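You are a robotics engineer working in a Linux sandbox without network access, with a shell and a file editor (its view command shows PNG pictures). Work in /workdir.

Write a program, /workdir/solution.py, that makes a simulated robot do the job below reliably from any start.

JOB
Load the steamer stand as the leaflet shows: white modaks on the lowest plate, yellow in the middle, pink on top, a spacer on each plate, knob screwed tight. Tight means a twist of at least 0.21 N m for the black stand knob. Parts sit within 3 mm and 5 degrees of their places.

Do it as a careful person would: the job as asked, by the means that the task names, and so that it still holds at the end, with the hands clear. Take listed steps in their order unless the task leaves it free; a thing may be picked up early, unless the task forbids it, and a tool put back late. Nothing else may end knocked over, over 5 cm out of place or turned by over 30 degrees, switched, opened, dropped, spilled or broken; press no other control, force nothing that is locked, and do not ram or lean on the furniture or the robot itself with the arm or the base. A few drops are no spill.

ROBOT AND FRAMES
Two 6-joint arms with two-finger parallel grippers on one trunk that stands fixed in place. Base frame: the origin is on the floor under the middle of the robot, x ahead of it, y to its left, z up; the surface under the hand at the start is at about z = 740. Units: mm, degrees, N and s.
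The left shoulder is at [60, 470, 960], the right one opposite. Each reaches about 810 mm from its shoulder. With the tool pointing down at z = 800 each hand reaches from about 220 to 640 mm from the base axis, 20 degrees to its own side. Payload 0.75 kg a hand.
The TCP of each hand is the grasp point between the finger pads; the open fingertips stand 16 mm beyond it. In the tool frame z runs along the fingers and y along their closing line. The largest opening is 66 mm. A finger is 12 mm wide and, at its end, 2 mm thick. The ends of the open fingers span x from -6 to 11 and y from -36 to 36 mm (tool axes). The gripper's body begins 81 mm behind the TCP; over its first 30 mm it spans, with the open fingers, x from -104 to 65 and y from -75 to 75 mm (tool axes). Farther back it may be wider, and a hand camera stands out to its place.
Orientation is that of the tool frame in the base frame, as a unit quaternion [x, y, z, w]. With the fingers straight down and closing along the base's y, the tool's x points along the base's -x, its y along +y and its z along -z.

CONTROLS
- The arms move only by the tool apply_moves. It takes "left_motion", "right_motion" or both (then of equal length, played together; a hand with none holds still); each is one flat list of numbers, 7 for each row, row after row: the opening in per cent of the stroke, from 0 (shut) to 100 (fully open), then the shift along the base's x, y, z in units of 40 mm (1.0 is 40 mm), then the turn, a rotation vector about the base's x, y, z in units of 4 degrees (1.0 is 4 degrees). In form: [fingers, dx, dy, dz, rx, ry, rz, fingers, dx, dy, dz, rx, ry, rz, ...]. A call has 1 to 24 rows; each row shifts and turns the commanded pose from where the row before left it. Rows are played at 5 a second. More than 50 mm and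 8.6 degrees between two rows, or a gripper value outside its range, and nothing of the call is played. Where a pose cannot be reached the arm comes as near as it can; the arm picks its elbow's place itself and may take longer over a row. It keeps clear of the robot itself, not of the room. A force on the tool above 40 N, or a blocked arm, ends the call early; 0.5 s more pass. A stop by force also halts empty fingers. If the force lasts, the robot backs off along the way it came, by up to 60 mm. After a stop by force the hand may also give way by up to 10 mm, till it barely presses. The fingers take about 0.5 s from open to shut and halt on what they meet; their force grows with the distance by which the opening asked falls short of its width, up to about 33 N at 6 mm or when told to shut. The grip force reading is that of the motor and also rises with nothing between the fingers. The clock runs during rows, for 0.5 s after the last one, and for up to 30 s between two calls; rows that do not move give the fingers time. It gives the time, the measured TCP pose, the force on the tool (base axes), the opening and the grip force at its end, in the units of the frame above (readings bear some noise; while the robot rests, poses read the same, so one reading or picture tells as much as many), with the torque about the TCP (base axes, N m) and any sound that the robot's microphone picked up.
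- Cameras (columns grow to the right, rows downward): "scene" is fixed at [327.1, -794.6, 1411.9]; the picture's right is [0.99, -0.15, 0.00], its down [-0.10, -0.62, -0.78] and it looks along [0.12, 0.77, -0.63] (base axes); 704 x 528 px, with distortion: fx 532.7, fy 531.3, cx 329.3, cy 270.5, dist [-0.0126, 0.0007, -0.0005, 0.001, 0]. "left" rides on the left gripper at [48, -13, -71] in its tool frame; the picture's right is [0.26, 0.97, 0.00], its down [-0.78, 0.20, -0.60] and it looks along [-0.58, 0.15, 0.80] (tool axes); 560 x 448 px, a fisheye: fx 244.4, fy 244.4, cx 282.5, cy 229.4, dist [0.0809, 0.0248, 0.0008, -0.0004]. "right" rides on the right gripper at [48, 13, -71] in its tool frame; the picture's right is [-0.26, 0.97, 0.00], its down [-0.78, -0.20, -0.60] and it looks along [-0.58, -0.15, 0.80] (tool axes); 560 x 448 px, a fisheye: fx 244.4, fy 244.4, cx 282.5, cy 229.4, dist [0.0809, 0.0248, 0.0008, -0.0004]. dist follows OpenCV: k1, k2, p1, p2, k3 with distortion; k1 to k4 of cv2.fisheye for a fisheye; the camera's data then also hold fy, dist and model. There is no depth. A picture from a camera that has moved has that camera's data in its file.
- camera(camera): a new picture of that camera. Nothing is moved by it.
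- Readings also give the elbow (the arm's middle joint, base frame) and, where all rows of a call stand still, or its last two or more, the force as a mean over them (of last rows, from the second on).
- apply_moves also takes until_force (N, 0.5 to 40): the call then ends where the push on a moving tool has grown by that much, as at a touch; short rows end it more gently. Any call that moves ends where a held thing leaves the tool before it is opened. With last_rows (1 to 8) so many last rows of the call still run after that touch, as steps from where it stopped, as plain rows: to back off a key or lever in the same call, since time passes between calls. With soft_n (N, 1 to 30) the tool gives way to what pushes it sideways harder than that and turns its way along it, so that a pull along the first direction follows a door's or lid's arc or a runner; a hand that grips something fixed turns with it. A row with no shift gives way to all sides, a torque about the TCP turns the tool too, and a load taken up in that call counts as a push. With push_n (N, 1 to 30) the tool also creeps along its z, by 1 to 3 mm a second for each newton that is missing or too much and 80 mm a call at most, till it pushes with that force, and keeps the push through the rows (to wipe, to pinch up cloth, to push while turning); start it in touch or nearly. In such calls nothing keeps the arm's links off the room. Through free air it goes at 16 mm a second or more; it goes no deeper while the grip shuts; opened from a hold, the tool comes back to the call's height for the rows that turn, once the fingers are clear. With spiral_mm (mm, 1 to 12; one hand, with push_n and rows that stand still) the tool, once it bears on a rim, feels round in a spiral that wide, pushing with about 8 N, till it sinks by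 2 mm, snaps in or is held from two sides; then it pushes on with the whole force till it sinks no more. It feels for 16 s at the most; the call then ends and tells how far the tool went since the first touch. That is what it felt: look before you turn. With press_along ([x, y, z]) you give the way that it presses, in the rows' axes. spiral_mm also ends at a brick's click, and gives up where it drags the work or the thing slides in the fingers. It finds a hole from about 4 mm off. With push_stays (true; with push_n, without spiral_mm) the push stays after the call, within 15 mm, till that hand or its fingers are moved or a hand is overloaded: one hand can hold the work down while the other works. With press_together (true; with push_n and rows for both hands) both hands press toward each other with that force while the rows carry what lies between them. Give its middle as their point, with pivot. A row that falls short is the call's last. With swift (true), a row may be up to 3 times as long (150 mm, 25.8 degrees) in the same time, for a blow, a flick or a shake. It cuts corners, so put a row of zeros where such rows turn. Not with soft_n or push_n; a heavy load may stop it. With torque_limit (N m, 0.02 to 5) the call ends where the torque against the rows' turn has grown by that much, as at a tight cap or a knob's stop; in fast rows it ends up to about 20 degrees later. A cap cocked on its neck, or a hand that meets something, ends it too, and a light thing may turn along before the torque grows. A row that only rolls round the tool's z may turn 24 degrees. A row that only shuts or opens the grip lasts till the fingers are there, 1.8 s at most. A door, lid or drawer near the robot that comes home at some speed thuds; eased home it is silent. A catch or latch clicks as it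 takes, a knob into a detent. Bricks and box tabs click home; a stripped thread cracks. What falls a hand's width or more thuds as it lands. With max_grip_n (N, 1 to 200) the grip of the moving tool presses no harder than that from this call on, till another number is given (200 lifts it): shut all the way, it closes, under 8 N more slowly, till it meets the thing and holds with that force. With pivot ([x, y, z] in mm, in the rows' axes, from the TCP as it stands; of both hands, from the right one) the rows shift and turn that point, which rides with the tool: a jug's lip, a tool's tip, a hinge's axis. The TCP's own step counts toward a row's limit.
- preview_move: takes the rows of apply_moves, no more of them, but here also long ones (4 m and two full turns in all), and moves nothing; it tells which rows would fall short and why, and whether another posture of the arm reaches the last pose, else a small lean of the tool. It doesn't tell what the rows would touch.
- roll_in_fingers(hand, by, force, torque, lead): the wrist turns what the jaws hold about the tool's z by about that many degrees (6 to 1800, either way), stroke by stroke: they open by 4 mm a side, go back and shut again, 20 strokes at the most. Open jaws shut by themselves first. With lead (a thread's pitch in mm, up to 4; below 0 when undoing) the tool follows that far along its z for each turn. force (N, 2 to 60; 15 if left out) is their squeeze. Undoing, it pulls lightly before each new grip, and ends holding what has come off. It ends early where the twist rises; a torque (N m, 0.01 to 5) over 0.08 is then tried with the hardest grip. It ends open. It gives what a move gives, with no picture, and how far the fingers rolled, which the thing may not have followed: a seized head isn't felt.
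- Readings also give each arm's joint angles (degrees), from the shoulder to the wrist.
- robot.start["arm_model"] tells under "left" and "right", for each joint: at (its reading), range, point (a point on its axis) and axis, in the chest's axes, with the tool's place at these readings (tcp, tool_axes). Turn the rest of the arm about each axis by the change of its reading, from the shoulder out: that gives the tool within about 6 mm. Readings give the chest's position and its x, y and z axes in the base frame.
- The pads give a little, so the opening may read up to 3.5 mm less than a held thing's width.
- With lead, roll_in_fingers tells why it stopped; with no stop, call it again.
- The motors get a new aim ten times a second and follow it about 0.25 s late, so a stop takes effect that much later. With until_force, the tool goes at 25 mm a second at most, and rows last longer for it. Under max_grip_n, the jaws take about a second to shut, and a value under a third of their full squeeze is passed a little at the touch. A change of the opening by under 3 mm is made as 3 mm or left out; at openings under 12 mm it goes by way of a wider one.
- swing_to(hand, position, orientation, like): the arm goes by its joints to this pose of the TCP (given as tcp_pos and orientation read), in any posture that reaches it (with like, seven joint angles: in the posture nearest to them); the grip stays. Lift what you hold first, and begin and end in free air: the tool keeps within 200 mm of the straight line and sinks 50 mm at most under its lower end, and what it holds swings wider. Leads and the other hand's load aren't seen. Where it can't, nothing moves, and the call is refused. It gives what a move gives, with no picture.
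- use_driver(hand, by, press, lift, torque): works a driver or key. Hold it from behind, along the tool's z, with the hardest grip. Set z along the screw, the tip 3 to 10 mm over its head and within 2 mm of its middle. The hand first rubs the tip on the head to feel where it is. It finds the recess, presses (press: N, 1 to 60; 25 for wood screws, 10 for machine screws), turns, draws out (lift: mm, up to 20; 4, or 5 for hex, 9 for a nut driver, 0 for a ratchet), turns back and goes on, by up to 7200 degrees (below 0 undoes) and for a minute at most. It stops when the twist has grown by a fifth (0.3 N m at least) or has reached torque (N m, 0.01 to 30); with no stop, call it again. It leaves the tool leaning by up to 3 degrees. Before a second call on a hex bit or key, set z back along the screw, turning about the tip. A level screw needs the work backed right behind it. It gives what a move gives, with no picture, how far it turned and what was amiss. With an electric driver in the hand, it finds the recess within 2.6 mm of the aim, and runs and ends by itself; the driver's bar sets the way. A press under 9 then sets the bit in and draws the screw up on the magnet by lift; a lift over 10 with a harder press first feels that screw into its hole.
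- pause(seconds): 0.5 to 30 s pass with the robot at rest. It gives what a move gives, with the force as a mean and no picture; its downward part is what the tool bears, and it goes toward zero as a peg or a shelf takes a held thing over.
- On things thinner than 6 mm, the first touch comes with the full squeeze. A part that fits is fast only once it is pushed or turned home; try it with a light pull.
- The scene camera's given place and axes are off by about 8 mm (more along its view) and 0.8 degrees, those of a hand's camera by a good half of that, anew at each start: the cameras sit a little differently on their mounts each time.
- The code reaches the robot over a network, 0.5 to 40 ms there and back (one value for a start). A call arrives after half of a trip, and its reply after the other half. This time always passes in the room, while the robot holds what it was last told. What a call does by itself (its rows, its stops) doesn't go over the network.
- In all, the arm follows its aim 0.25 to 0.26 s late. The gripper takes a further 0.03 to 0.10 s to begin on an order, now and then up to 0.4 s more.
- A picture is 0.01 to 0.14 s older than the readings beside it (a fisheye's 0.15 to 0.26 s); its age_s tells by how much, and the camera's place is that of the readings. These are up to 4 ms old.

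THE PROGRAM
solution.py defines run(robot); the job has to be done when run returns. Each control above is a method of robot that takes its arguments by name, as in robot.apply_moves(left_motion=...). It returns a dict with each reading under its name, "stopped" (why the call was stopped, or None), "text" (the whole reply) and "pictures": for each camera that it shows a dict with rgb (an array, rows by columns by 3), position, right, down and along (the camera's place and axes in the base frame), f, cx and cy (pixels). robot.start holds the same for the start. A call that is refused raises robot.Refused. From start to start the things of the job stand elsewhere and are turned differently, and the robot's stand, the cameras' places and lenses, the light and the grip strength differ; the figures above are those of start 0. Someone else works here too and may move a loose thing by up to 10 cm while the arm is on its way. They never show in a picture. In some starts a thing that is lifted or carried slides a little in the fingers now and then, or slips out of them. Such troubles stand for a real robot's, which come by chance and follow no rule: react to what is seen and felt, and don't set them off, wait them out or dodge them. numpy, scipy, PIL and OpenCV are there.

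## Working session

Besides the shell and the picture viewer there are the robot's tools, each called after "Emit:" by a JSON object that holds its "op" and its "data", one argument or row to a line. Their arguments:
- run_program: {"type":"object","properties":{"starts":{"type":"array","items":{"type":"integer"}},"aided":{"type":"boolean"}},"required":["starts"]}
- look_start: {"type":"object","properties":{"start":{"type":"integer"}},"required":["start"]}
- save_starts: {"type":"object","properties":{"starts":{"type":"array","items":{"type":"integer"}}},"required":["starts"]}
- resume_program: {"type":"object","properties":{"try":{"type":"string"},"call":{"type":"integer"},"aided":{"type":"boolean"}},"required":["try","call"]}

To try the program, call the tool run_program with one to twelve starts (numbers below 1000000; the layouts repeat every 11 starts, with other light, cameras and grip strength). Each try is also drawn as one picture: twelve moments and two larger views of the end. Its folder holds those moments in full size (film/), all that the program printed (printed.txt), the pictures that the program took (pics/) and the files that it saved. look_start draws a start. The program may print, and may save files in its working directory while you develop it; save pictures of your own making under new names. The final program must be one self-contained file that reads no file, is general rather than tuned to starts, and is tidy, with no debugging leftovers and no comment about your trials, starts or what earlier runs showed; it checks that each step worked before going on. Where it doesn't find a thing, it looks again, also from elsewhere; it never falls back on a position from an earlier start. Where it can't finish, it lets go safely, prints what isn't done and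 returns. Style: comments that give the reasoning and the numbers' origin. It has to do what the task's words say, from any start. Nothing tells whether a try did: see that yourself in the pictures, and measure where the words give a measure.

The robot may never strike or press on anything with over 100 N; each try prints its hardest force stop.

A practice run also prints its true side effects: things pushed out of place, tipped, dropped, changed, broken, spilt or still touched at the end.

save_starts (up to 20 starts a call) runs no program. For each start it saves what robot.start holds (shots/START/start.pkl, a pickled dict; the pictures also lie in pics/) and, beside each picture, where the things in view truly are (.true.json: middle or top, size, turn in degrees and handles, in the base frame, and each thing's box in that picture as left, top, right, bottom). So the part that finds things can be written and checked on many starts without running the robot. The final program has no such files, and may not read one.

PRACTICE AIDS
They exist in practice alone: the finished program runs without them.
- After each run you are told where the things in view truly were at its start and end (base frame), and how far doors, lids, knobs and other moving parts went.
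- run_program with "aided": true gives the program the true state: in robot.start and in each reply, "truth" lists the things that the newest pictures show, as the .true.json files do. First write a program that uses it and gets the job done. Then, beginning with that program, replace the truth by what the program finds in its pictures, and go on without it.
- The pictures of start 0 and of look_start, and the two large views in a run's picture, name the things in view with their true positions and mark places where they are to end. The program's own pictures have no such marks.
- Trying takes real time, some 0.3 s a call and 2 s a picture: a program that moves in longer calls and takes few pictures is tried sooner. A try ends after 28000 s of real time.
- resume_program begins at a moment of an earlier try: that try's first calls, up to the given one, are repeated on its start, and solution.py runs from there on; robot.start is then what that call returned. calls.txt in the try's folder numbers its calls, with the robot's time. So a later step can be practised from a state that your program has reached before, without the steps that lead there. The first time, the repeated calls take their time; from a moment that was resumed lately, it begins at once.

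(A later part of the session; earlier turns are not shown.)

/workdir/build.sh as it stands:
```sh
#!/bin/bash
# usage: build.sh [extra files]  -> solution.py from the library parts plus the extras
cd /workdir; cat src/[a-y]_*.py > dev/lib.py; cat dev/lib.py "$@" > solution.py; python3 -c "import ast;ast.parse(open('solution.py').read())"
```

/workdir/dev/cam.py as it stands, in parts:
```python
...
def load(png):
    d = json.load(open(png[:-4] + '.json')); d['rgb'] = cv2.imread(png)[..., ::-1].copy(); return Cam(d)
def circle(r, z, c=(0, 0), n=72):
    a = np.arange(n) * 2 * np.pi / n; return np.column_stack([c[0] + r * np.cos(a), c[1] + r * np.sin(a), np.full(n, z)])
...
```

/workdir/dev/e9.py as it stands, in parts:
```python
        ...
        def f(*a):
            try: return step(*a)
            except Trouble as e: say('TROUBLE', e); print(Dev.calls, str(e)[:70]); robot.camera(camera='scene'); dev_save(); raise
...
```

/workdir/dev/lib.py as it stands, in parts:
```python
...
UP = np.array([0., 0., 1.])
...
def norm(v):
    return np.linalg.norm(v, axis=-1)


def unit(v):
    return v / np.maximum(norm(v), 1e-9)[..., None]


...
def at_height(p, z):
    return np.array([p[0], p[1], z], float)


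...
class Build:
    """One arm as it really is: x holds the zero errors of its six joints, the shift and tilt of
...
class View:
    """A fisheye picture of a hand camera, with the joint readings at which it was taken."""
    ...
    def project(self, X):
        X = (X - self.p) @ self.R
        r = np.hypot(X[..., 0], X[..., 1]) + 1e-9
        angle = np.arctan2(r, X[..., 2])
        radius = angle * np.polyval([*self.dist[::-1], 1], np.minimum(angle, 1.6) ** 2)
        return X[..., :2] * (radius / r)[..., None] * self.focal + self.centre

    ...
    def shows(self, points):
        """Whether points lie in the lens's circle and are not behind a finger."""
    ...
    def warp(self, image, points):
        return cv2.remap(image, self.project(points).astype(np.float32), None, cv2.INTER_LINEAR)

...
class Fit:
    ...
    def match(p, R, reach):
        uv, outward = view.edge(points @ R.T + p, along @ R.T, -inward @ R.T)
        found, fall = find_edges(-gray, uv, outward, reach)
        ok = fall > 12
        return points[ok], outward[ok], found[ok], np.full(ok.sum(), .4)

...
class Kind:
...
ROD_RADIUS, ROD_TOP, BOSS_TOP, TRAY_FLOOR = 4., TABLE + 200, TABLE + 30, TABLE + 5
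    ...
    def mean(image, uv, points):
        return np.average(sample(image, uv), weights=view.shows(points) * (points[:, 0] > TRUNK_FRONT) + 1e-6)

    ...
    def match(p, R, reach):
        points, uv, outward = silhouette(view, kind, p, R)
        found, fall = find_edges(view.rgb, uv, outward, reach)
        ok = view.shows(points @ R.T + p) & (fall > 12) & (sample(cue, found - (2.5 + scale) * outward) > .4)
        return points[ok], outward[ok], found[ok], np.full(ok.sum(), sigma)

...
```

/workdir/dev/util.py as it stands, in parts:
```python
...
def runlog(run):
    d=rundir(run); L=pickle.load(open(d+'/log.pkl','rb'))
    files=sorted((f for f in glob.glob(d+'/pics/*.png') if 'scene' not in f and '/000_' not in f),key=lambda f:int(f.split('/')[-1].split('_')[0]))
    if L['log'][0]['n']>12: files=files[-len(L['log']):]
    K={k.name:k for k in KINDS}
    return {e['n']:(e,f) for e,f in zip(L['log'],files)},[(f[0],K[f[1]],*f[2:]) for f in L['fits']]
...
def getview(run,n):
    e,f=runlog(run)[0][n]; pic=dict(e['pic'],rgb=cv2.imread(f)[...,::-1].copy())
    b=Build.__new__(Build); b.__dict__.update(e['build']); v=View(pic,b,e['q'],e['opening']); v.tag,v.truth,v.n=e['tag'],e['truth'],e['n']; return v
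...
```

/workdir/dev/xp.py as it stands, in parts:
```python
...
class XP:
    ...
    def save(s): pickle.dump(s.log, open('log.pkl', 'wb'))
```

```bash
cd /workdir && cat src/a_geom.py src/b_arm.py
```

```text
"""Loads the modak steamer stand.

The leaflet's order is: plate, spacer and four modaks on each of three levels (white, yellow,
pink), then the knob. The left hand threads plates, spacers and knob on the rod; the right hand
sets the modaks in their cups and screws the knob tight. All places are measured with the hand
cameras, after both arms have been calibrated on the plates. Each step is checked by sight or
feel, and taken up again after a mishap. Units are mm, degrees, N and N m.
"""

import contextlib
import functools
import heapq
import itertools
import time

import cv2
import numpy as np
from scipy.linalg import block_diag
from scipy.ndimage import map_coordinates
from scipy.optimize import linear_sum_assignment
from scipy.spatial.transform import Rotation

DEG = np.pi / 180
UP = np.array([0., 0., 1.])
TABLE = 740.
TRUNK_FRONT, TRUNK_TOP = 215., 855.   # the robot's own base beside the table, with 15 mm to spare


class Trouble(Exception):
    """A step that cannot be finished; the text says why."""


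# ---------------------------------------------------------------- geometry

def rx(a):
    c, s = np.cos(a * DEG), np.sin(a * DEG)
    return np.array([[1, 0, 0], [0, c, -s], [0, s, c]])


def ry(a):
    c, s = np.cos(a * DEG), np.sin(a * DEG)
    return np.array([[c, 0, s], [0, 1, 0], [-s, 0, c]])


def rz(a):
    c, s = np.cos(a * DEG), np.sin(a * DEG)
    return np.array([[c, -s, 0], [s, c, 0], [0, 0, 1]])


def turn(vector):
    """The matrix of a rotation vector in degrees."""
    return cv2.Rodrigues(np.asarray(vector, float) * DEG)[0]


def rotvec(R):
    return Rotation.from_matrix(R).as_rotvec(degrees=True)


def skew(v):
    return np.array([[0, -v[2], v[1]], [v[2], 0, -v[0]], [-v[1], v[0], 0]])


def norm(v):
    return np.linalg.norm(v, axis=-1)


def unit(v):
    return v / np.maximum(norm(v), 1e-9)[..., None]


def wrap(angle, period=360.):
    return (angle + period / 2) % period - period / 2


def bearing(v):
    return np.arctan2(v[1], v[0]) / DEG


def toward(heading):
    return rz(heading)[:, 0]


def lean(R):
    """How far a thing's axis is off the vertical, in degrees."""
    return np.arccos(np.clip(R[2, 2], -1, 1)) / DEG


def at_height(p, z):
    return np.array([p[0], p[1], z], float)


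def pointing(heading, tilt, roll=0.):
    """Tool orientation: fingers down, their tips swung out by tilt toward heading."""
    return rz(heading) @ ry(180 - tilt) @ rz(roll)


def ring(radius, z, n):
    a = np.arange(n) * 2 * np.pi / n
    return np.column_stack([radius * np.cos(a), radius * np.sin(a), np.full(n, float(z))])


# -------------------------------------------------------------- kinematics
# Link lengths and ranges are those of robot.start["arm_model"]. The left arm's
# first, fourth and sixth joints count the other way round.

SHOULDER = {'left': np.array([60., 470., 960.]), 'right': np.array([60., -470., 960.])}
JOINT_SIGN = {'left': np.array([-1, 1, 1, -1, 1, -1.]), 'right': np.ones(6)}
UPPER_ARM, FOREARM, HAND = np.array([59.55, 0., 300.]), 300., 199.8
WRIST_TO_TOOL = np.array([[0, 0, 1], [0, 1, 0], [-1, 0, 0.]])
JOINT_LOW = np.array([-175, -104, 2, -175, -105, -175.])
JOINT_HIGH = np.array([175, 70, 178, 175, 126, 175.])


def chain(side, q):
    """TCP, tool axes, and a point and the axis of each joint, for an ideal arm."""
    R1 = rz(q[0])
    R2 = R1 @ ry(q[1])
    R3 = R2 @ ry(q[2] - 90)
    R4 = R3 @ rx(q[3])
    R5 = R4 @ ry(q[4])
    shoulder = SHOULDER[side]
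    elbow = shoulder + R2 @ UPPER_ARM
    wrist = elbow + R3[:, 0] * FOREARM
    return (wrist + R5[:, 0] * HAND, R5 @ rx(q[5]) @ WRIST_TO_TOOL,
            np.array([shoulder, shoulder, elbow, wrist, wrist, wrist]),
            np.array([UP, R1[:, 1], R1[:, 1], R3[:, 0], R4[:, 1], R5[:, 0]]))


def jacobian(points, axes, at):
    """Shift of the point at (mm) and turn (degrees) for a degree about each axis."""
    return np.vstack([np.cross(axes, at - points).T * DEG, axes.T])


def ideal_joints(side, p, R):
    """Joint angles of an ideal arm for a tool pose, elbow up and wrist bent down; or None."""
    w = p - R[:, 2] * HAND - SHOULDER[side]
    upper = norm(UPPER_ARM)
    c = (w @ w - upper ** 2 - FOREARM ** 2) / (2 * upper * FOREARM)
    if abs(c) > 1:
        return None
    bend, crank = np.arccos(c), np.arctan2(UPPER_ARM[0], UPPER_ARM[2])
    rise = np.arctan2(FOREARM * np.sin(bend), upper + FOREARM * c)
    q1, q2, q3 = bearing(w), (np.arctan2(norm(w[:2]), w[2]) - rise - crank) / DEG, (bend + crank) / DEG
    M = (rz(q1) @ ry(q2 + q3 - 90)).T @ R @ WRIST_TO_TOOL.T
    return np.array([q1, q2, q3, np.arctan2(M[1, 0], -M[2, 0]) / DEG,
                     np.arccos(np.clip(M[0, 0], -1, 1)) / DEG, np.arctan2(M[0, 1], M[0, 2]) / DEG])


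def read_joints(side, reply):
    """Joint readings come in tenths of a degree; the TCP and elbow readings sharpen them."""
    q = np.array(reply[side + '_joint angles'])[[0, 1, 3, 4, 5, 6]] * JOINT_SIGN[side]
    p, R, points, axes = chain(side, q)
    J = jacobian(points, axes, p)
    read_R = Rotation.from_quat(reply[side + '_orientation']).as_matrix()
    rows = [J[:3] / .1, J[3:] / .05, jacobian(points, axes, points[2])[:3] * [1, 1, 0, 0, 0, 0] / .1,
            np.eye(6) / .035]
    gaps = [(reply[side + '_tcp_pos'] - p) / .1, rotvec(read_R @ R.T) / .05,
            (reply[side + '_elbow'] - points[2]) / .1, np.zeros(6)]
    return q + np.linalg.lstsq(np.vstack(rows), np.concatenate(gaps), rcond=None)[0]


class Build:
    """One arm as it really is: x holds the zero errors of its six joints, the shift and tilt of
    its mount, and the shift and turn of its camera on the hand."""

    # Spread of these errors: the hand lies 2 to 6 degrees and a centimetre or two off its
    # readings, the camera about 5 mm and half a degree off its given place.
    SPREAD = np.array([1.5, 1.5, 2, 3, 3, 3, 10, 10, 8, .4, .4, 4, 4, 4, .5, .5, .5])

    def __init__(self, side, start):
        self.side = side
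        self.x = np.zeros(len(self.SPREAD))
        p, R = chain(side, read_joints(side, start))[:2]
        picture = start['pictures'][side]
        self.lens_p = (picture['position'] - p) @ R
        self.lens_R = R.T @ picture_axes(picture)
        self.balance = np.ones(3)   # the camera's colour gains, set from its first view of the table

    def base(self):
        tilt = turn([*self.x[9:11], 0])
        return SHOULDER[self.side] + self.x[6:9] - tilt @ SHOULDER[self.side], tilt

    def chain(self, q):
        p, R, points, axes = chain(self.side, q + self.x[:6])
        shift, tilt = self.base()
        return tilt @ p + shift, tilt @ R, points @ tilt.T + shift, axes @ tilt.T

    def tool(self, q):
        return self.chain(q)[:2]

    def joints(self, p, R):
        """The readings at which the tool truly has this pose, or None."""
        shift, tilt = self.base()
        q = ideal_joints(self.side, (p - shift) @ tilt, tilt.T @ R)
        return None if q is None else q - self.x[:6]

    def lens(self):
        """The camera's pose in the tool frame."""
        return self.lens_p + self.x[11:14], turn(self.x[14:17]) @ self.lens_R

    def camera(self, q):
        """The camera's pose in the room, and how it shifts and turns with each entry of x."""
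        p, R, points, axes = self.chain(q)
        lens_p, lens_R = self.lens()
        eye = p + R @ lens_p
        J = np.zeros((6, len(self.x)))
        J[:, :6] = jacobian(points, axes, eye)
        J[:3, 6:9] = np.eye(3)
        J[:, 9:11] = jacobian(points[:2], np.eye(3)[:2], eye)
        J[:3, 11:14] = J[3:, 14:17] = R
        return eye, R @ lens_R, J


def picture_axes(picture):
    axes = np.column_stack([picture['right'], picture['down'], picture['along']])
    return Rotation.from_matrix(axes).as_matrix()


# ------------------------------------------------------------ moving an arm

class Arm:
    """Moves one arm to true poses in spite of its soft joints and their friction.

    A joint moves only once its command leads it by the friction's dead band, on top of the sag
    under gravity. So each joint's command leads in the way it has to go, and at the end of a
    move falls back to the middle of the band, where the joint stays put.
    """

    BAND = np.array([.25, .7, .4, .16, .16, .28])      # degrees of lag in a slow move
    SCATTER = np.array([.1, .12, .25, .17, .17, .2])   # how far from its aim a joint then stops
    STROKE = 66.

    def __init__(self, robot, side):
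        self.robot, self.side = robot, side
        self.build = Build(side, robot.start)
        self.grip = 100.
        self.payload = 0.
        # The part in the fingers, its pose in the tool frame, and where and how it was taken.
        self.held = self.hold = self.origin = None
        self.bias = np.zeros(6)
        self.command, self.adrift = None, True
        self.note(robot.start)

    def note(self, reply):
        self.reply = reply
        self.q = read_joints(self.side, reply)
        self.opening = reply[self.side + '_opening']
        return reply

    def pose(self):
        return self.build.tool(self.q)

    def sag(self, q):
        """Degrees that each joint hangs below its command: lever arms times stiffness."""
        p, _, points, axes = chain(self.side, q)
        elbow, wrist, tip = (np.cross(at - points, -UP) @ axes.T for at in (points[2], points[3], p))
        own = np.array([0, 2.2 * elbow[1, 1] + 1.43 * tip[1, 1], 1.95 * wrist[2, 2],
                        2.4 * tip[3, 3], 2.4 * tip[4, 4], 0])
        return (own + self.payload * np.array([0, 2.2, 3, 8, 8, 0]) * np.diag(tip)) / 1000 - self.bias

    def call(self, control, **arguments):
        try:
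            return self.note(control(**arguments))
        except self.robot.Refused as refusal:
            self.adrift = True
            raise Trouble(f'a move of the {self.side} arm was refused: {refusal}') from None

    def anchor(self):
        """Rows are steps from a commanded pose that is never reported: set it outright."""
        p, R = chain(self.side, self.q - self.sag(self.q))[:2]
        self.call(self.robot.swing_to, hand=self.side, position=p.tolist(),
                  orientation=Rotation.from_matrix(R).as_quat().tolist())
        self.command, self.adrift = (p, R), False

    def play(self, commands, **options):
        """Sends joint commands as rows. After a stop the arm holds its place, under a command that
        can only be guessed."""
        for first in range(0, len(commands), 24):
            rows, last = [], self.command
            for q in commands[first:first + 24]:
                p, R = chain(self.side, q)[:2]
                rows += [self.grip, *((p - last[0]) / 40), *(rotvec(R @ last[1].T) / 4)]
                last = p, R
            options[self.side + '_motion'] = [float(v) for v in rows]
            stopped = self.call(self.robot.apply_moves, **options)['stopped']
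            if stopped:
                self.command, self.adrift = chain(self.side, self.q - self.sag(self.q))[:2], True
                raise Trouble(f'the {self.side} arm was stopped: {stopped}')
            self.command = last

    def follow(self, path, free=True):
        """Leads the joints along a path of readings, one a row. In free air the miss at its end
        is due to the sag alone, and is learned."""
        start, commands, lead = self.q, [], np.zeros(6)
        for before, q in zip([start, *path], path):
            lead = np.where(np.abs(q - before) > 1e-3, np.sign(q - before), lead)
            commands.append(q - self.sag(q) + lead * self.BAND)
        commands += [commands[-1]] * 2 + [path[-1] - self.sag(path[-1])]
        self.play(commands)
        if free and not self.adrift:
            self.bias += .3 * np.abs(lead) * np.clip(path[-1] - self.q, -.6, .6)

    def joints(self, p, R):
        q = self.build.joints(p, R)
        if q is None or np.any(q < JOINT_LOW) or np.any(q > JOINT_HIGH):
            raise Trouble(f'the {self.side} arm cannot reach {np.round(p)}')
        return q

    def paced(self, waypoints, speed):
        """Rows along joint waypoints, speeding up and slowing down gently. A row makes at most
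        speed mm and a fifth as many degrees, which leaves room for the lead within its limits."""
        waypoints = np.array(waypoints)
        poses = [chain(self.side, q)[:2] for q in waypoints]
        steps = [max(norm(b[0] - a[0]), 5 * norm(rotvec(b[1] @ a[1].T)), 2.5 * np.abs(v - u).max(), 1e-6)
                 for a, b, u, v in zip(poses, poses[1:], waypoints, waypoints[1:])]
        length = np.r_[0, np.cumsum(steps)]
        n = int(np.ceil(length[-1] / speed)) + (4 if length[-1] > 4 else 0)
        rate = np.minimum(np.minimum(np.arange(1, n + 1), np.arange(n, 0, -1) - .5), 3.5)
        marks = np.cumsum(rate) / rate.sum() * length[-1]
        return list(np.column_stack([np.interp(marks, length, joint) for joint in waypoints.T]))

    def line(self, p, R=None, speed=25., free=True):
        """Moves the TCP in a straight line."""
        p0, R0 = self.pose()
        swing = np.zeros(3) if R is None else rotvec(R @ R0.T)
        n = int(max(norm(p - p0) / 10, norm(swing) / 3)) + 1
        way = [self.joints(p0 + (p - p0) * k / n, turn(swing * k / n) @ R0) for k in range(1, n + 1)]
        self.follow(self.paced([self.q, *way], speed), free)

    def sweep(self, way, speed=30.):
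        """Moves by the joints through the waypoints; for free air only."""
        fine = [q for a, b in zip(way, way[1:]) for q in np.linspace(a, b, int(np.abs(b - a).max() / 4) + 2)[1:]]
        self.follow(self.paced([self.q, *fine], speed))

    def miss(self, p, R, point=np.zeros(3)):
        """How far a point of the tool and the tool's axes are from their places at pose p, R."""
        now_p, now_R = self.pose()
        return np.r_[p + R @ point - now_p - now_R @ point, rotvec(R @ now_R.T)]

    def nudge(self, p, R, tolerance, point=np.zeros(3), free=True):
        """One small step toward a pose. Each joint that moves adds its scatter, so only the
        set of joints moves that promises the least miss."""
        scale = 1 / np.array(tolerance, float)[[0, 0, 1, 2, 2, 3]]
        now_p, now_R, points, axes = self.build.chain(self.q)
        J = jacobian(points, axes, now_p + now_R @ point) * scale[:, None]
        miss, options = self.miss(p, R, point) * scale, []
        for used in itertools.product([0., 1.], repeat=6):
            A = J * used
            step = np.linalg.solve(A.T @ A + .02 * np.eye(6), A.T @ miss)
            options.append((np.sum((miss - A @ step) ** 2) + .5 * np.sum((A * self.SCATTER) ** 2), step))
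        step = min(options[1:], key=lambda option: option[0])[1]
        n = int(norm((J @ step / scale)[:3]) / 2) + 1
        self.follow([self.q + step * k / n for k in range(1, n + 1)], free)

    def settle(self, p, R, tolerance=(.7, 1.5, 1., 2.), point=np.zeros(3), tries=8):
        """Nudges till the miss is within tolerance: mm across, mm in height, degrees of lean,
        degrees about the vertical."""
        for left in range(tries, -1, -1):
            miss = self.miss(p, R, point)
            if np.all(np.array([norm(miss[:2]), abs(miss[2]), norm(miss[3:5]), abs(miss[5])]) < tolerance):
                return True
            if left:
                self.nudge(p, R, tolerance, point)
        return False

    def sink(self, depth, wiggle=0.):
        """Goes down by the shoulder alone, so that no other joint adds its scatter. A wiggle of
        so many mm, once round in eight rows, keeps the swing and the elbow from sticking, so that
        a funnel can steer the hand."""
        p, _, points, axes = self.build.chain(self.q)
        J, n = jacobian(points, axes, p), 16 if wiggle else int(abs(depth) / 1.5) + 1
        share = np.arange(1, n + 1) / n
        path = np.tile(self.q, (n, 1))
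        path[:, 0] += wiggle * np.sin(4 * np.pi * share) / norm(J[:2, 0])
        path[:, 1] -= depth * share / J[2, 1]
        path[:, 2] += wiggle * np.cos(4 * np.pi * share) * (share < 1) / norm(J[:3, 2])
        self.follow(list(path), False)

    def roll(self, to, pace, stance):
        """Turns the last joint alone by pace degrees a row, the others being commanded to stance.
        Gives the twist then read about that joint's axis."""
        angles = np.linspace(self.q[5], to, int(abs(to - self.q[5]) / pace) + 2)
        self.play([np.r_[stance[:5], angle] for angle in [*angles, to]])
        return -chain(self.side, self.q)[1][:, 2] @ self.reply[self.side + '_moment']

    def look(self):
        """A picture is a quarter of a second old, so the arm first comes to rest."""
        time.sleep(.4)
        return View(self.robot.camera(camera=self.side)['pictures'][self.side], self.build, self.q, self.opening)

    def fingers(self, width, rows=4, **options):
        """Opens or shuts to this width in mm while the arm rests."""
        self.grip = float(np.clip(100 * width / self.STROKE, 0, 100))
        self.play([self.q - self.sag(self.q)] * rows, **options)
        return self.opening
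```

```bash
cd /workdir && cat dev/util.py | head -60; cat > dev/v1.py <<'EOF'
import sys, pickle, glob, json
sys.path.insert(0,'/workdir/dev')
from lib import *
from PIL import Image
d='/workdir/runs/047_start308'
L=pickle.load(open(d+'/log.pkl','rb'))['log']
files=sorted([f for f in glob.glob(d+'/pics/*.png') if not f.split('/')[-1].startswith('000') and 'scene' not in f], key=lambda f:int(f.split('/')[-1].split('_')[0]))
print(len(L),len(files))
def view(i):
    e=L[i]; b=Build.__new__(Build); b.__dict__.update(e['build']); pic=dict(e['pic']); pic['rgb']=np.array(Image.open(files[i]).convert('RGB'))
    return View(pic,b,e['q'],e['opening'])
out=[]
for i,e in enumerate(L):
    if e['n'] in (86,88,90,215,217,219):
        v=view(i); print(e['n'],files[i][-12:],e['tag'],v.p)
        S=3; im=cv2.resize(np.clip(v.rgb,0,255).astype(np.uint8),None,fx=S,fy=S,interpolation=cv2.INTER_CUBIC)
        c=np.array([313.3,-15.9,0]) if e['n']<100 else np.array([312.5,-20.9,0])
        ac=np.cross(UP,unit(at_height(c-v.p,0)))
        for s in (-4,4):
            for z in np.arange(820,940.1,5):
                uv=(v.project(c+s*ac+z*UP)+.5)*S-.5; cv2.circle(im,tuple(int(round(x)) for x in uv),1,(255,0,0),-1)
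        u=int(v.project(c+900*UP)[0]*S)
        out.append(im[:520,max(u-160,0):max(u-160,0)+320])
Image.fromarray(np.hstack(out)).save('/workdir/v/r308.png')
EOF
./build.sh >/dev/null; python3 dev/v1.py
```

```text
import pickle, sys, base64, json, time
sys.path.insert(0,'/workdir/dev')
from lib import *
from cam import zoom, dots, save
np.set_printoptions(precision=2, suppress=True, linewidth=200)
def views(run, n):
    start=pickle.load(open(f'/workdir/shots/{n}/start.pkl','rb')); out=[]
    for tag,h,rep,q,op,x in pickle.load(open(f'/workdir/runs/{run}/log.pkl','rb')):
        if h=='scene': continue
        b=Build(h,start); b.x=x; v=View(rep['pictures'][h],b,q,op); v.tag=tag; t=rep.get('truth',[]); v.truth=t if isinstance(t,list) else sum(t.values(),[]); out.append(v)
    return out
def side(v,p,w=30,lo=-8,hi=48,k=12):
    """picture rectified on the vertical plane through p that faces the camera"""
    d=unit(at_height(p-v.p,0)); e=np.cross(d,UP); s=np.arange(-w*k,w*k+1)/k; z=np.arange(hi*k,lo*k-1,-1)/k
    X=p+s[None,:,None]*e+z[:,None,None]*UP
    im=cv2.remap(v.rgb,v.project(X).astype(np.float32),None,cv2.INTER_CUBIC).clip(0,255).astype(np.uint8)
    for i in range(-w,w+1,5):
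        for j in range(0,hi,5): cv2.circle(im,((i+w)*k,(hi-j)*k),1,(255,0,0),-1)
    return im
import glob
def rundir(run): return glob.glob(f'/workdir/runs/{run}*')[0]
@functools.lru_cache(None)
def runlog(run):
    d=rundir(run); L=pickle.load(open(d+'/log.pkl','rb'))
    files=sorted((f for f in glob.glob(d+'/pics/*.png') if 'scene' not in f and '/000_' not in f),key=lambda f:int(f.split('/')[-1].split('_')[0]))
    if L['log'][0]['n']>12: files=files[-len(L['log']):]
    K={k.name:k for k in KINDS}
    return {e['n']:(e,f) for e,f in zip(L['log'],files)},[(f[0],K[f[1]],*f[2:]) for f in L['fits']]
@functools.lru_cache(6)
def getview(run,n):
    e,f=runlog(run)[0][n]; pic=dict(e['pic'],rgb=cv2.imread(f)[...,::-1].copy())
    b=Build.__new__(Build); b.__dict__.update(e['build']); v=View(pic,b,e['q'],e['opening']); v.tag,v.truth,v.n=e['tag'],e['truth'],e['n']; return v
def overlay(v,kind,p,R,col=(255,0,0),im=None,k=1.5):
    box=(0,0,560,448)
    if im is None: im=zoom(v.rgb.astype(np.uint8),box,k)
    if kind is PLATE: X=np.vstack([HOLES,np.repeat(CUPS,36,0)+CUP_RIM*UP+CUP_RADIUS*np.tile(ring(1,0,36),(4,1))])@R.T+p
    else: X=silhouette(v,kind,p,R)[0]@R.T+p
    dots(im,v.project(X[v.shows(X)]),box,k,col,1.2); return im
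def grid(ims,c=2):
    ims=ims+[ims[0]*0]*(-len(ims)%c); save('/workdir/v/m.png',np.vstack([np.hstack(ims[i:i+c]) for i in range(0,len(ims),c)]))
def load_state(path):
    d={}; exec(open(path).read(),d); st=pickle.loads(base64.b64decode(d['STATE'])); K={k.name:k for k in KINDS}; un=lambda t:t and Thing(K[t[0]],t[1],t[2])
    job=Job.__new__(Job); job.whim,job.dice=0.,np.random.default_rng(0); job.loose,job.loaded,job.overviews,job.arms=[un(t) for t in st['loose']],[un(t) for t in st['loaded']],[],[]
    for d in st['arms']:
        a=Arm.__new__(Arm); a.__dict__.update(d); a.build=Build.__new__(Build); a.build.__dict__.update(d['build']); a.held=un(d['held']); job.arms.append(a)
    job.left,job.right=job.arms; return job
def scenes(run): return [cv2.imread(f)[...,::-1].copy() for f in sorted(glob.glob(rundir(run)+'/pics/*scene.png'),key=lambda f:int(f.split('/')[-1].split('_')[0]))[1:]]
def jsonview(run,name,state,opening):
    d=rundir(run); pic=json.load(open(f'{d}/pics/{name}.json')); pic={k:(np.array(v) if isinstance(v,list) else v) for k,v in pic.items()}; pic['rgb']=cv2.imread(f'{d}/pics/{name}.png')[...,::-1].copy(); pic.setdefault('f',pic.get('fx'))
    job=load_state(f'{d}/state_{state}.py'); side=name.split('_')[1]; b=getattr(job,side).build
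    R=picture_axes(pic)@b.lens_R.T; q=ideal_joints(side,pic['position']-R@b.lens_p,R); v=View(pic,b,q,opening); v.job=job; return v
Build.balance=np.ones(3)
207 207
86 113_left.png locate_rod<put_on_rod [391.98642647  55.89786514 976.17422638]
88 115_left.png locate_rod<put_on_rod [361.8320444   72.40476774 975.6881296 ]
90 117_left.png locate_rod<put_on_rod [330.90567697  89.56997579 976.1730054 ]
215 255_left.png locate_rod<put_on_rod [389.10490489  57.67502388 978.84798524]
217 257_left.png locate_rod<put_on_rod [357.31213132  76.22106575 977.38025302]
219 259_left.png locate_rod<put_on_rod [328.4002822   92.67714034 977.51159512]
```

View /workdir/v/r308.png

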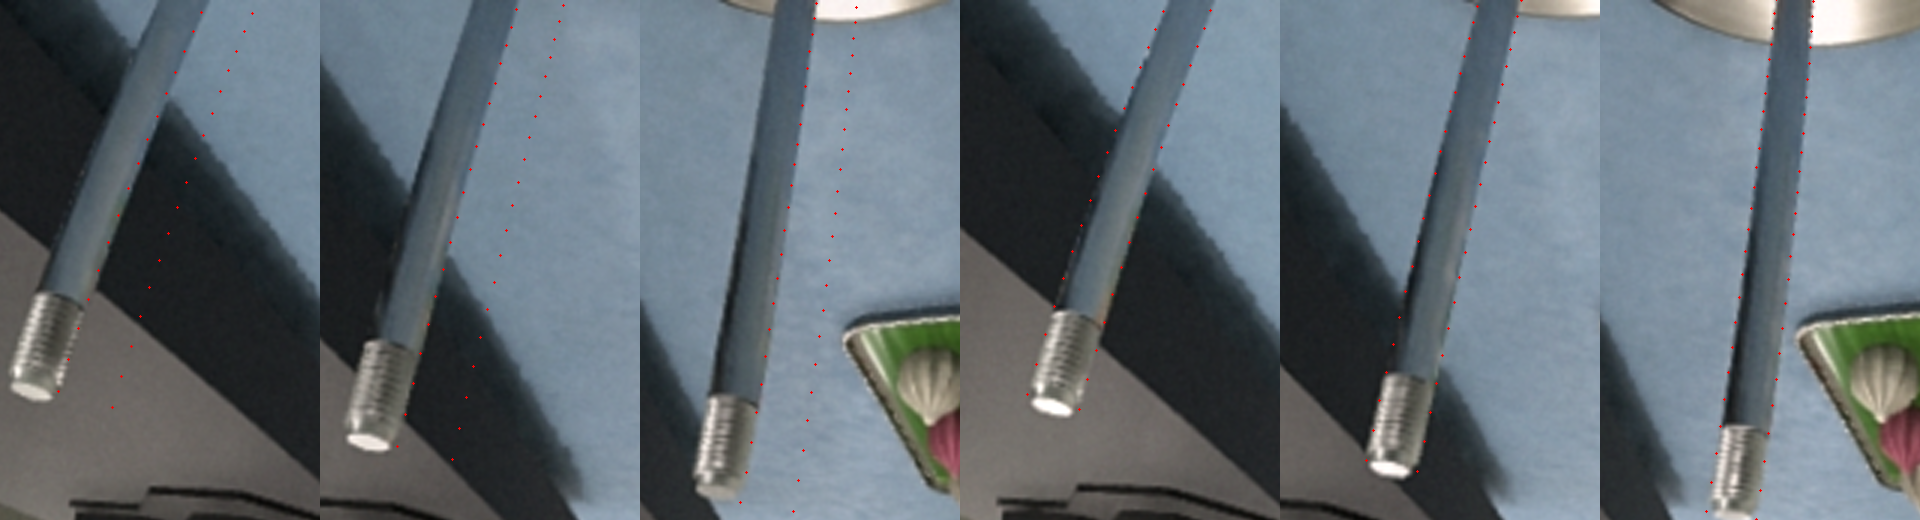

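```bash
cd /workdir && ls runs | sed 's/_start.*//' | sort | uniq -c | tail -22 | tr '\n' ' '; cat > dev/v2.py <<'EOF'
from util import *
import glob, re
def prof(view,p,radius,low,high,reach,pitch=.2):
    across = np.cross(UP, unit(at_height(p - view.p, 0)))
    s, width = np.arange(-reach - radius, reach + radius, pitch), round(2 * radius / pitch)
    axis = at_height(p, 0) + np.arange(low, high, .7)[:, None] * UP
    rows = axis[view.shows(axis + (radius + 2) * across) & view.shows(axis - (radius + 2) * across)]
    if len(rows) < 8: return None
    strip = cv2.GaussianBlur(view.warp(view.rgb, rows[:, None] + s[:, None] * across), (0, 0), 1.2, sigmaY=3)
    return s, np.sqrt(norm(np.gradient(strip, axis=1))).mean(0) ** 2
out=[]
for d in sorted(glob.glob('/workdir/runs/0[34]*')):
    run=d.split('/')[-1]
    if int(run[:3])<33: continue
    try: T=open(d+'/trace.txt').read().split('\n'); runlog(run)
    except Exception as e: continue
    ns=[]; level=0
    for l in T:
        m=re.match(r'\[(\d+) \d+s\]\s+(.*)',l)
        if not m: continue
        n,t=int(m[1]),m[2]
        if t.startswith('locate_rod'): ns=[]
        if t.startswith('CHECKPOINT'): level=int(t.split()[1])
        if t.startswith('rod '): ns.append(n)
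        if t.startswith('-> locate_rod'):
            c=np.array([float(x) for x in re.findall(r'-?[\d.]+',t.split('[')[1])])
            seat={1:770,2:790,4:822,5:842,7:874,8:894,10:926}.get(level)
            if seat is None or seat>900: continue
            for n in ns:
                try: v=getview(run,n)
                except Exception: continue
                r=prof(v,c,4,max(seat+4,ROD_TOP-80),ROD_TOP-1.5,45)
                if r: out.append((run,n,seat,*r))
    runlog.cache_clear()
pickle.dump(out,open('/workdir/dev/rodprof.pkl','wb')); print(len(out))
EOF
cd dev && time python3 v2.py
```

```text
      6 021       1 022       1 023       1 024      10 025       5 026       6 027       6 028       6 029       6 030       6 031       6 032       6 033       6 034       6 040       6 041       6 042       2 043       2 044       4 045       2 046       6 047 472
real	0m10.739s
user	0m9.586s
sys	0m0.178s
```

```bash
cd /workdir/dev && cat > v3.py <<'EOF'
import pickle, numpy as np
np.set_printoptions(precision=2,suppress=True,linewidth=200)
D=pickle.load(open('rodprof.pkl','rb'))
def pick(s,e,off,reach,floor=0,mode='gm'):
    m=(s>=off-reach-4)&(s<off+reach+4); s,e=s[m],e[m]
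    a,b=e[:-40],e[40:]
    score=np.sqrt(a*b) if mode=='gm' else 2*a*b/(a+b)
    k=1+score[1:-1].argmax()
    if score[k]<1.3*score[np.abs(np.arange(len(score))-k)>7.5].max(initial=0): return None,0
    r=min(a[k],b[k])/np.median(e)
    if r<floor: return None,r
    return s[k]+4,r
for mode in 'gm','hm':
  for reach in 10,16,22:
    for floor in 0,1.5,2,2.5:
        res=[]
        for offs in (0,3,-3),(8,-8),(13,-13,15,-15),(20,-20),(25,-25,27,-27):
            R=[pick(s,e,o,reach,floor,mode) for run,n,seat,s,e in D if not(run=='047_start308' and n<100) for o in offs if abs(o)+reach<46]
            x=np.array([np.nan if r[0] is None else r[0] for r in R]); 
            res.append('%4.0f/%4.1f'%(100*np.mean(np.abs(x)<1),100*np.mean(np.abs(x)>=1)) if len(x) else '   -     ')
        print(mode,reach,floor,' | '.join(res))
R=[pick(s,e,0,10) for run,n,seat,s,e in D]; print(np.percentile([r[1] for r in R if r[0] is not None and abs(r[0])<1],[0,1,5,10,50]))
R=[pick(s,e,o,10) for run,n,seat,s,e in D for o in (14,-14)]; print(np.percentile([r[1] for r in R if r[0] is not None and abs(r[0])>1],[50,75,90,99,100]))
EOF
python3 v3.py
```

```text
gm 10 0   97/ 0.6 |   98/ 0.6 |    0/77.7 |    0/ 8.1 |    0/ 7.5
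gm 10 1.5   97/ 0.6 |   98/ 0.6 |    0/10.2 |    0/ 3.7 |    0/ 4.1
gm 10 2   97/ 0.6 |   98/ 0.6 |    0/ 4.3 |    0/ 1.5 |    0/ 1.8
gm 10 2.5   97/ 0.6 |   98/ 0.6 |    0/ 2.7 |    0/ 0.6 |    0/ 0.7
gm 16 0   97/ 0.6 |   97/ 0.6 |   98/ 0.5 |    0/73.7 |    0/ 7.5
gm 16 1.5   97/ 0.6 |   97/ 0.6 |   98/ 0.5 |    0/14.9 |    0/ 5.8
gm 16 2   97/ 0.6 |   97/ 0.6 |   98/ 0.5 |    0/ 7.8 |    0/ 3.8
gm 16 2.5   97/ 0.6 |   97/ 0.6 |   98/ 0.5 |    0/ 3.9 |    0/ 1.5
gm 22 0   97/ 0.6 |   97/ 0.6 |   97/ 0.6 |   98/ 0.6 |    -     
gm 22 1.5   97/ 0.6 |   97/ 0.6 |   97/ 0.6 |   98/ 0.6 |    -     
gm 22 2   97/ 0.6 |   97/ 0.6 |   97/ 0.6 |   98/ 0.6 |    -     
gm 22 2.5   97/ 0.6 |   97/ 0.6 |   97/ 0.6 |   98/ 0.6 |    -     
hm 10 0   98/ 0.4 |   99/ 0.5 |    0/34.9 |    0/ 6.8 |    0/ 7.9
hm 10 1.5   98/ 0.4 |   99/ 0.5 |    0/16.9 |    0/ 4.6 |    0/ 5.7
hm 10 2   98/ 0.4 |   99/ 0.5 |    0/ 8.8 |    0/ 1.8 |    0/ 2.5
hm 10 2.5   98/ 0.4 |   98/ 0.5 |    0/ 4.6 |    0/ 0.6 |    0/ 0.8
hm 16 0   98/ 0.4 |   98/ 0.4 |   99/ 0.4 |    0/31.4 |    0/ 7.3
hm 16 1.5   98/ 0.4 |   98/ 0.4 |   99/ 0.4 |    0/20.7 |    0/ 6.6
hm 16 2   98/ 0.4 |   98/ 0.4 |   99/ 0.4 |    0/13.8 |    0/ 4.5
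hm 16 2.5   98/ 0.4 |   98/ 0.4 |   98/ 0.4 |    0/ 7.1 |    0/ 1.8
hm 22 0   98/ 0.4 |   98/ 0.4 |   98/ 0.4 |   99/ 0.5 |    -     
hm 22 1.5   98/ 0.4 |   98/ 0.4 |   98/ 0.4 |   99/ 0.5 |    -     
hm 22 2   98/ 0.4 |   98/ 0.4 |   98/ 0.4 |   99/ 0.5 |    -     
hm 22 2.5   98/ 0.4 |   98/ 0.4 |   98/ 0.4 |   99/ 0.5 |    -     
[2.43 2.84 3.7  4.34 9.83]
[ 1.02  1.23  1.71  3.74 19.93]
```

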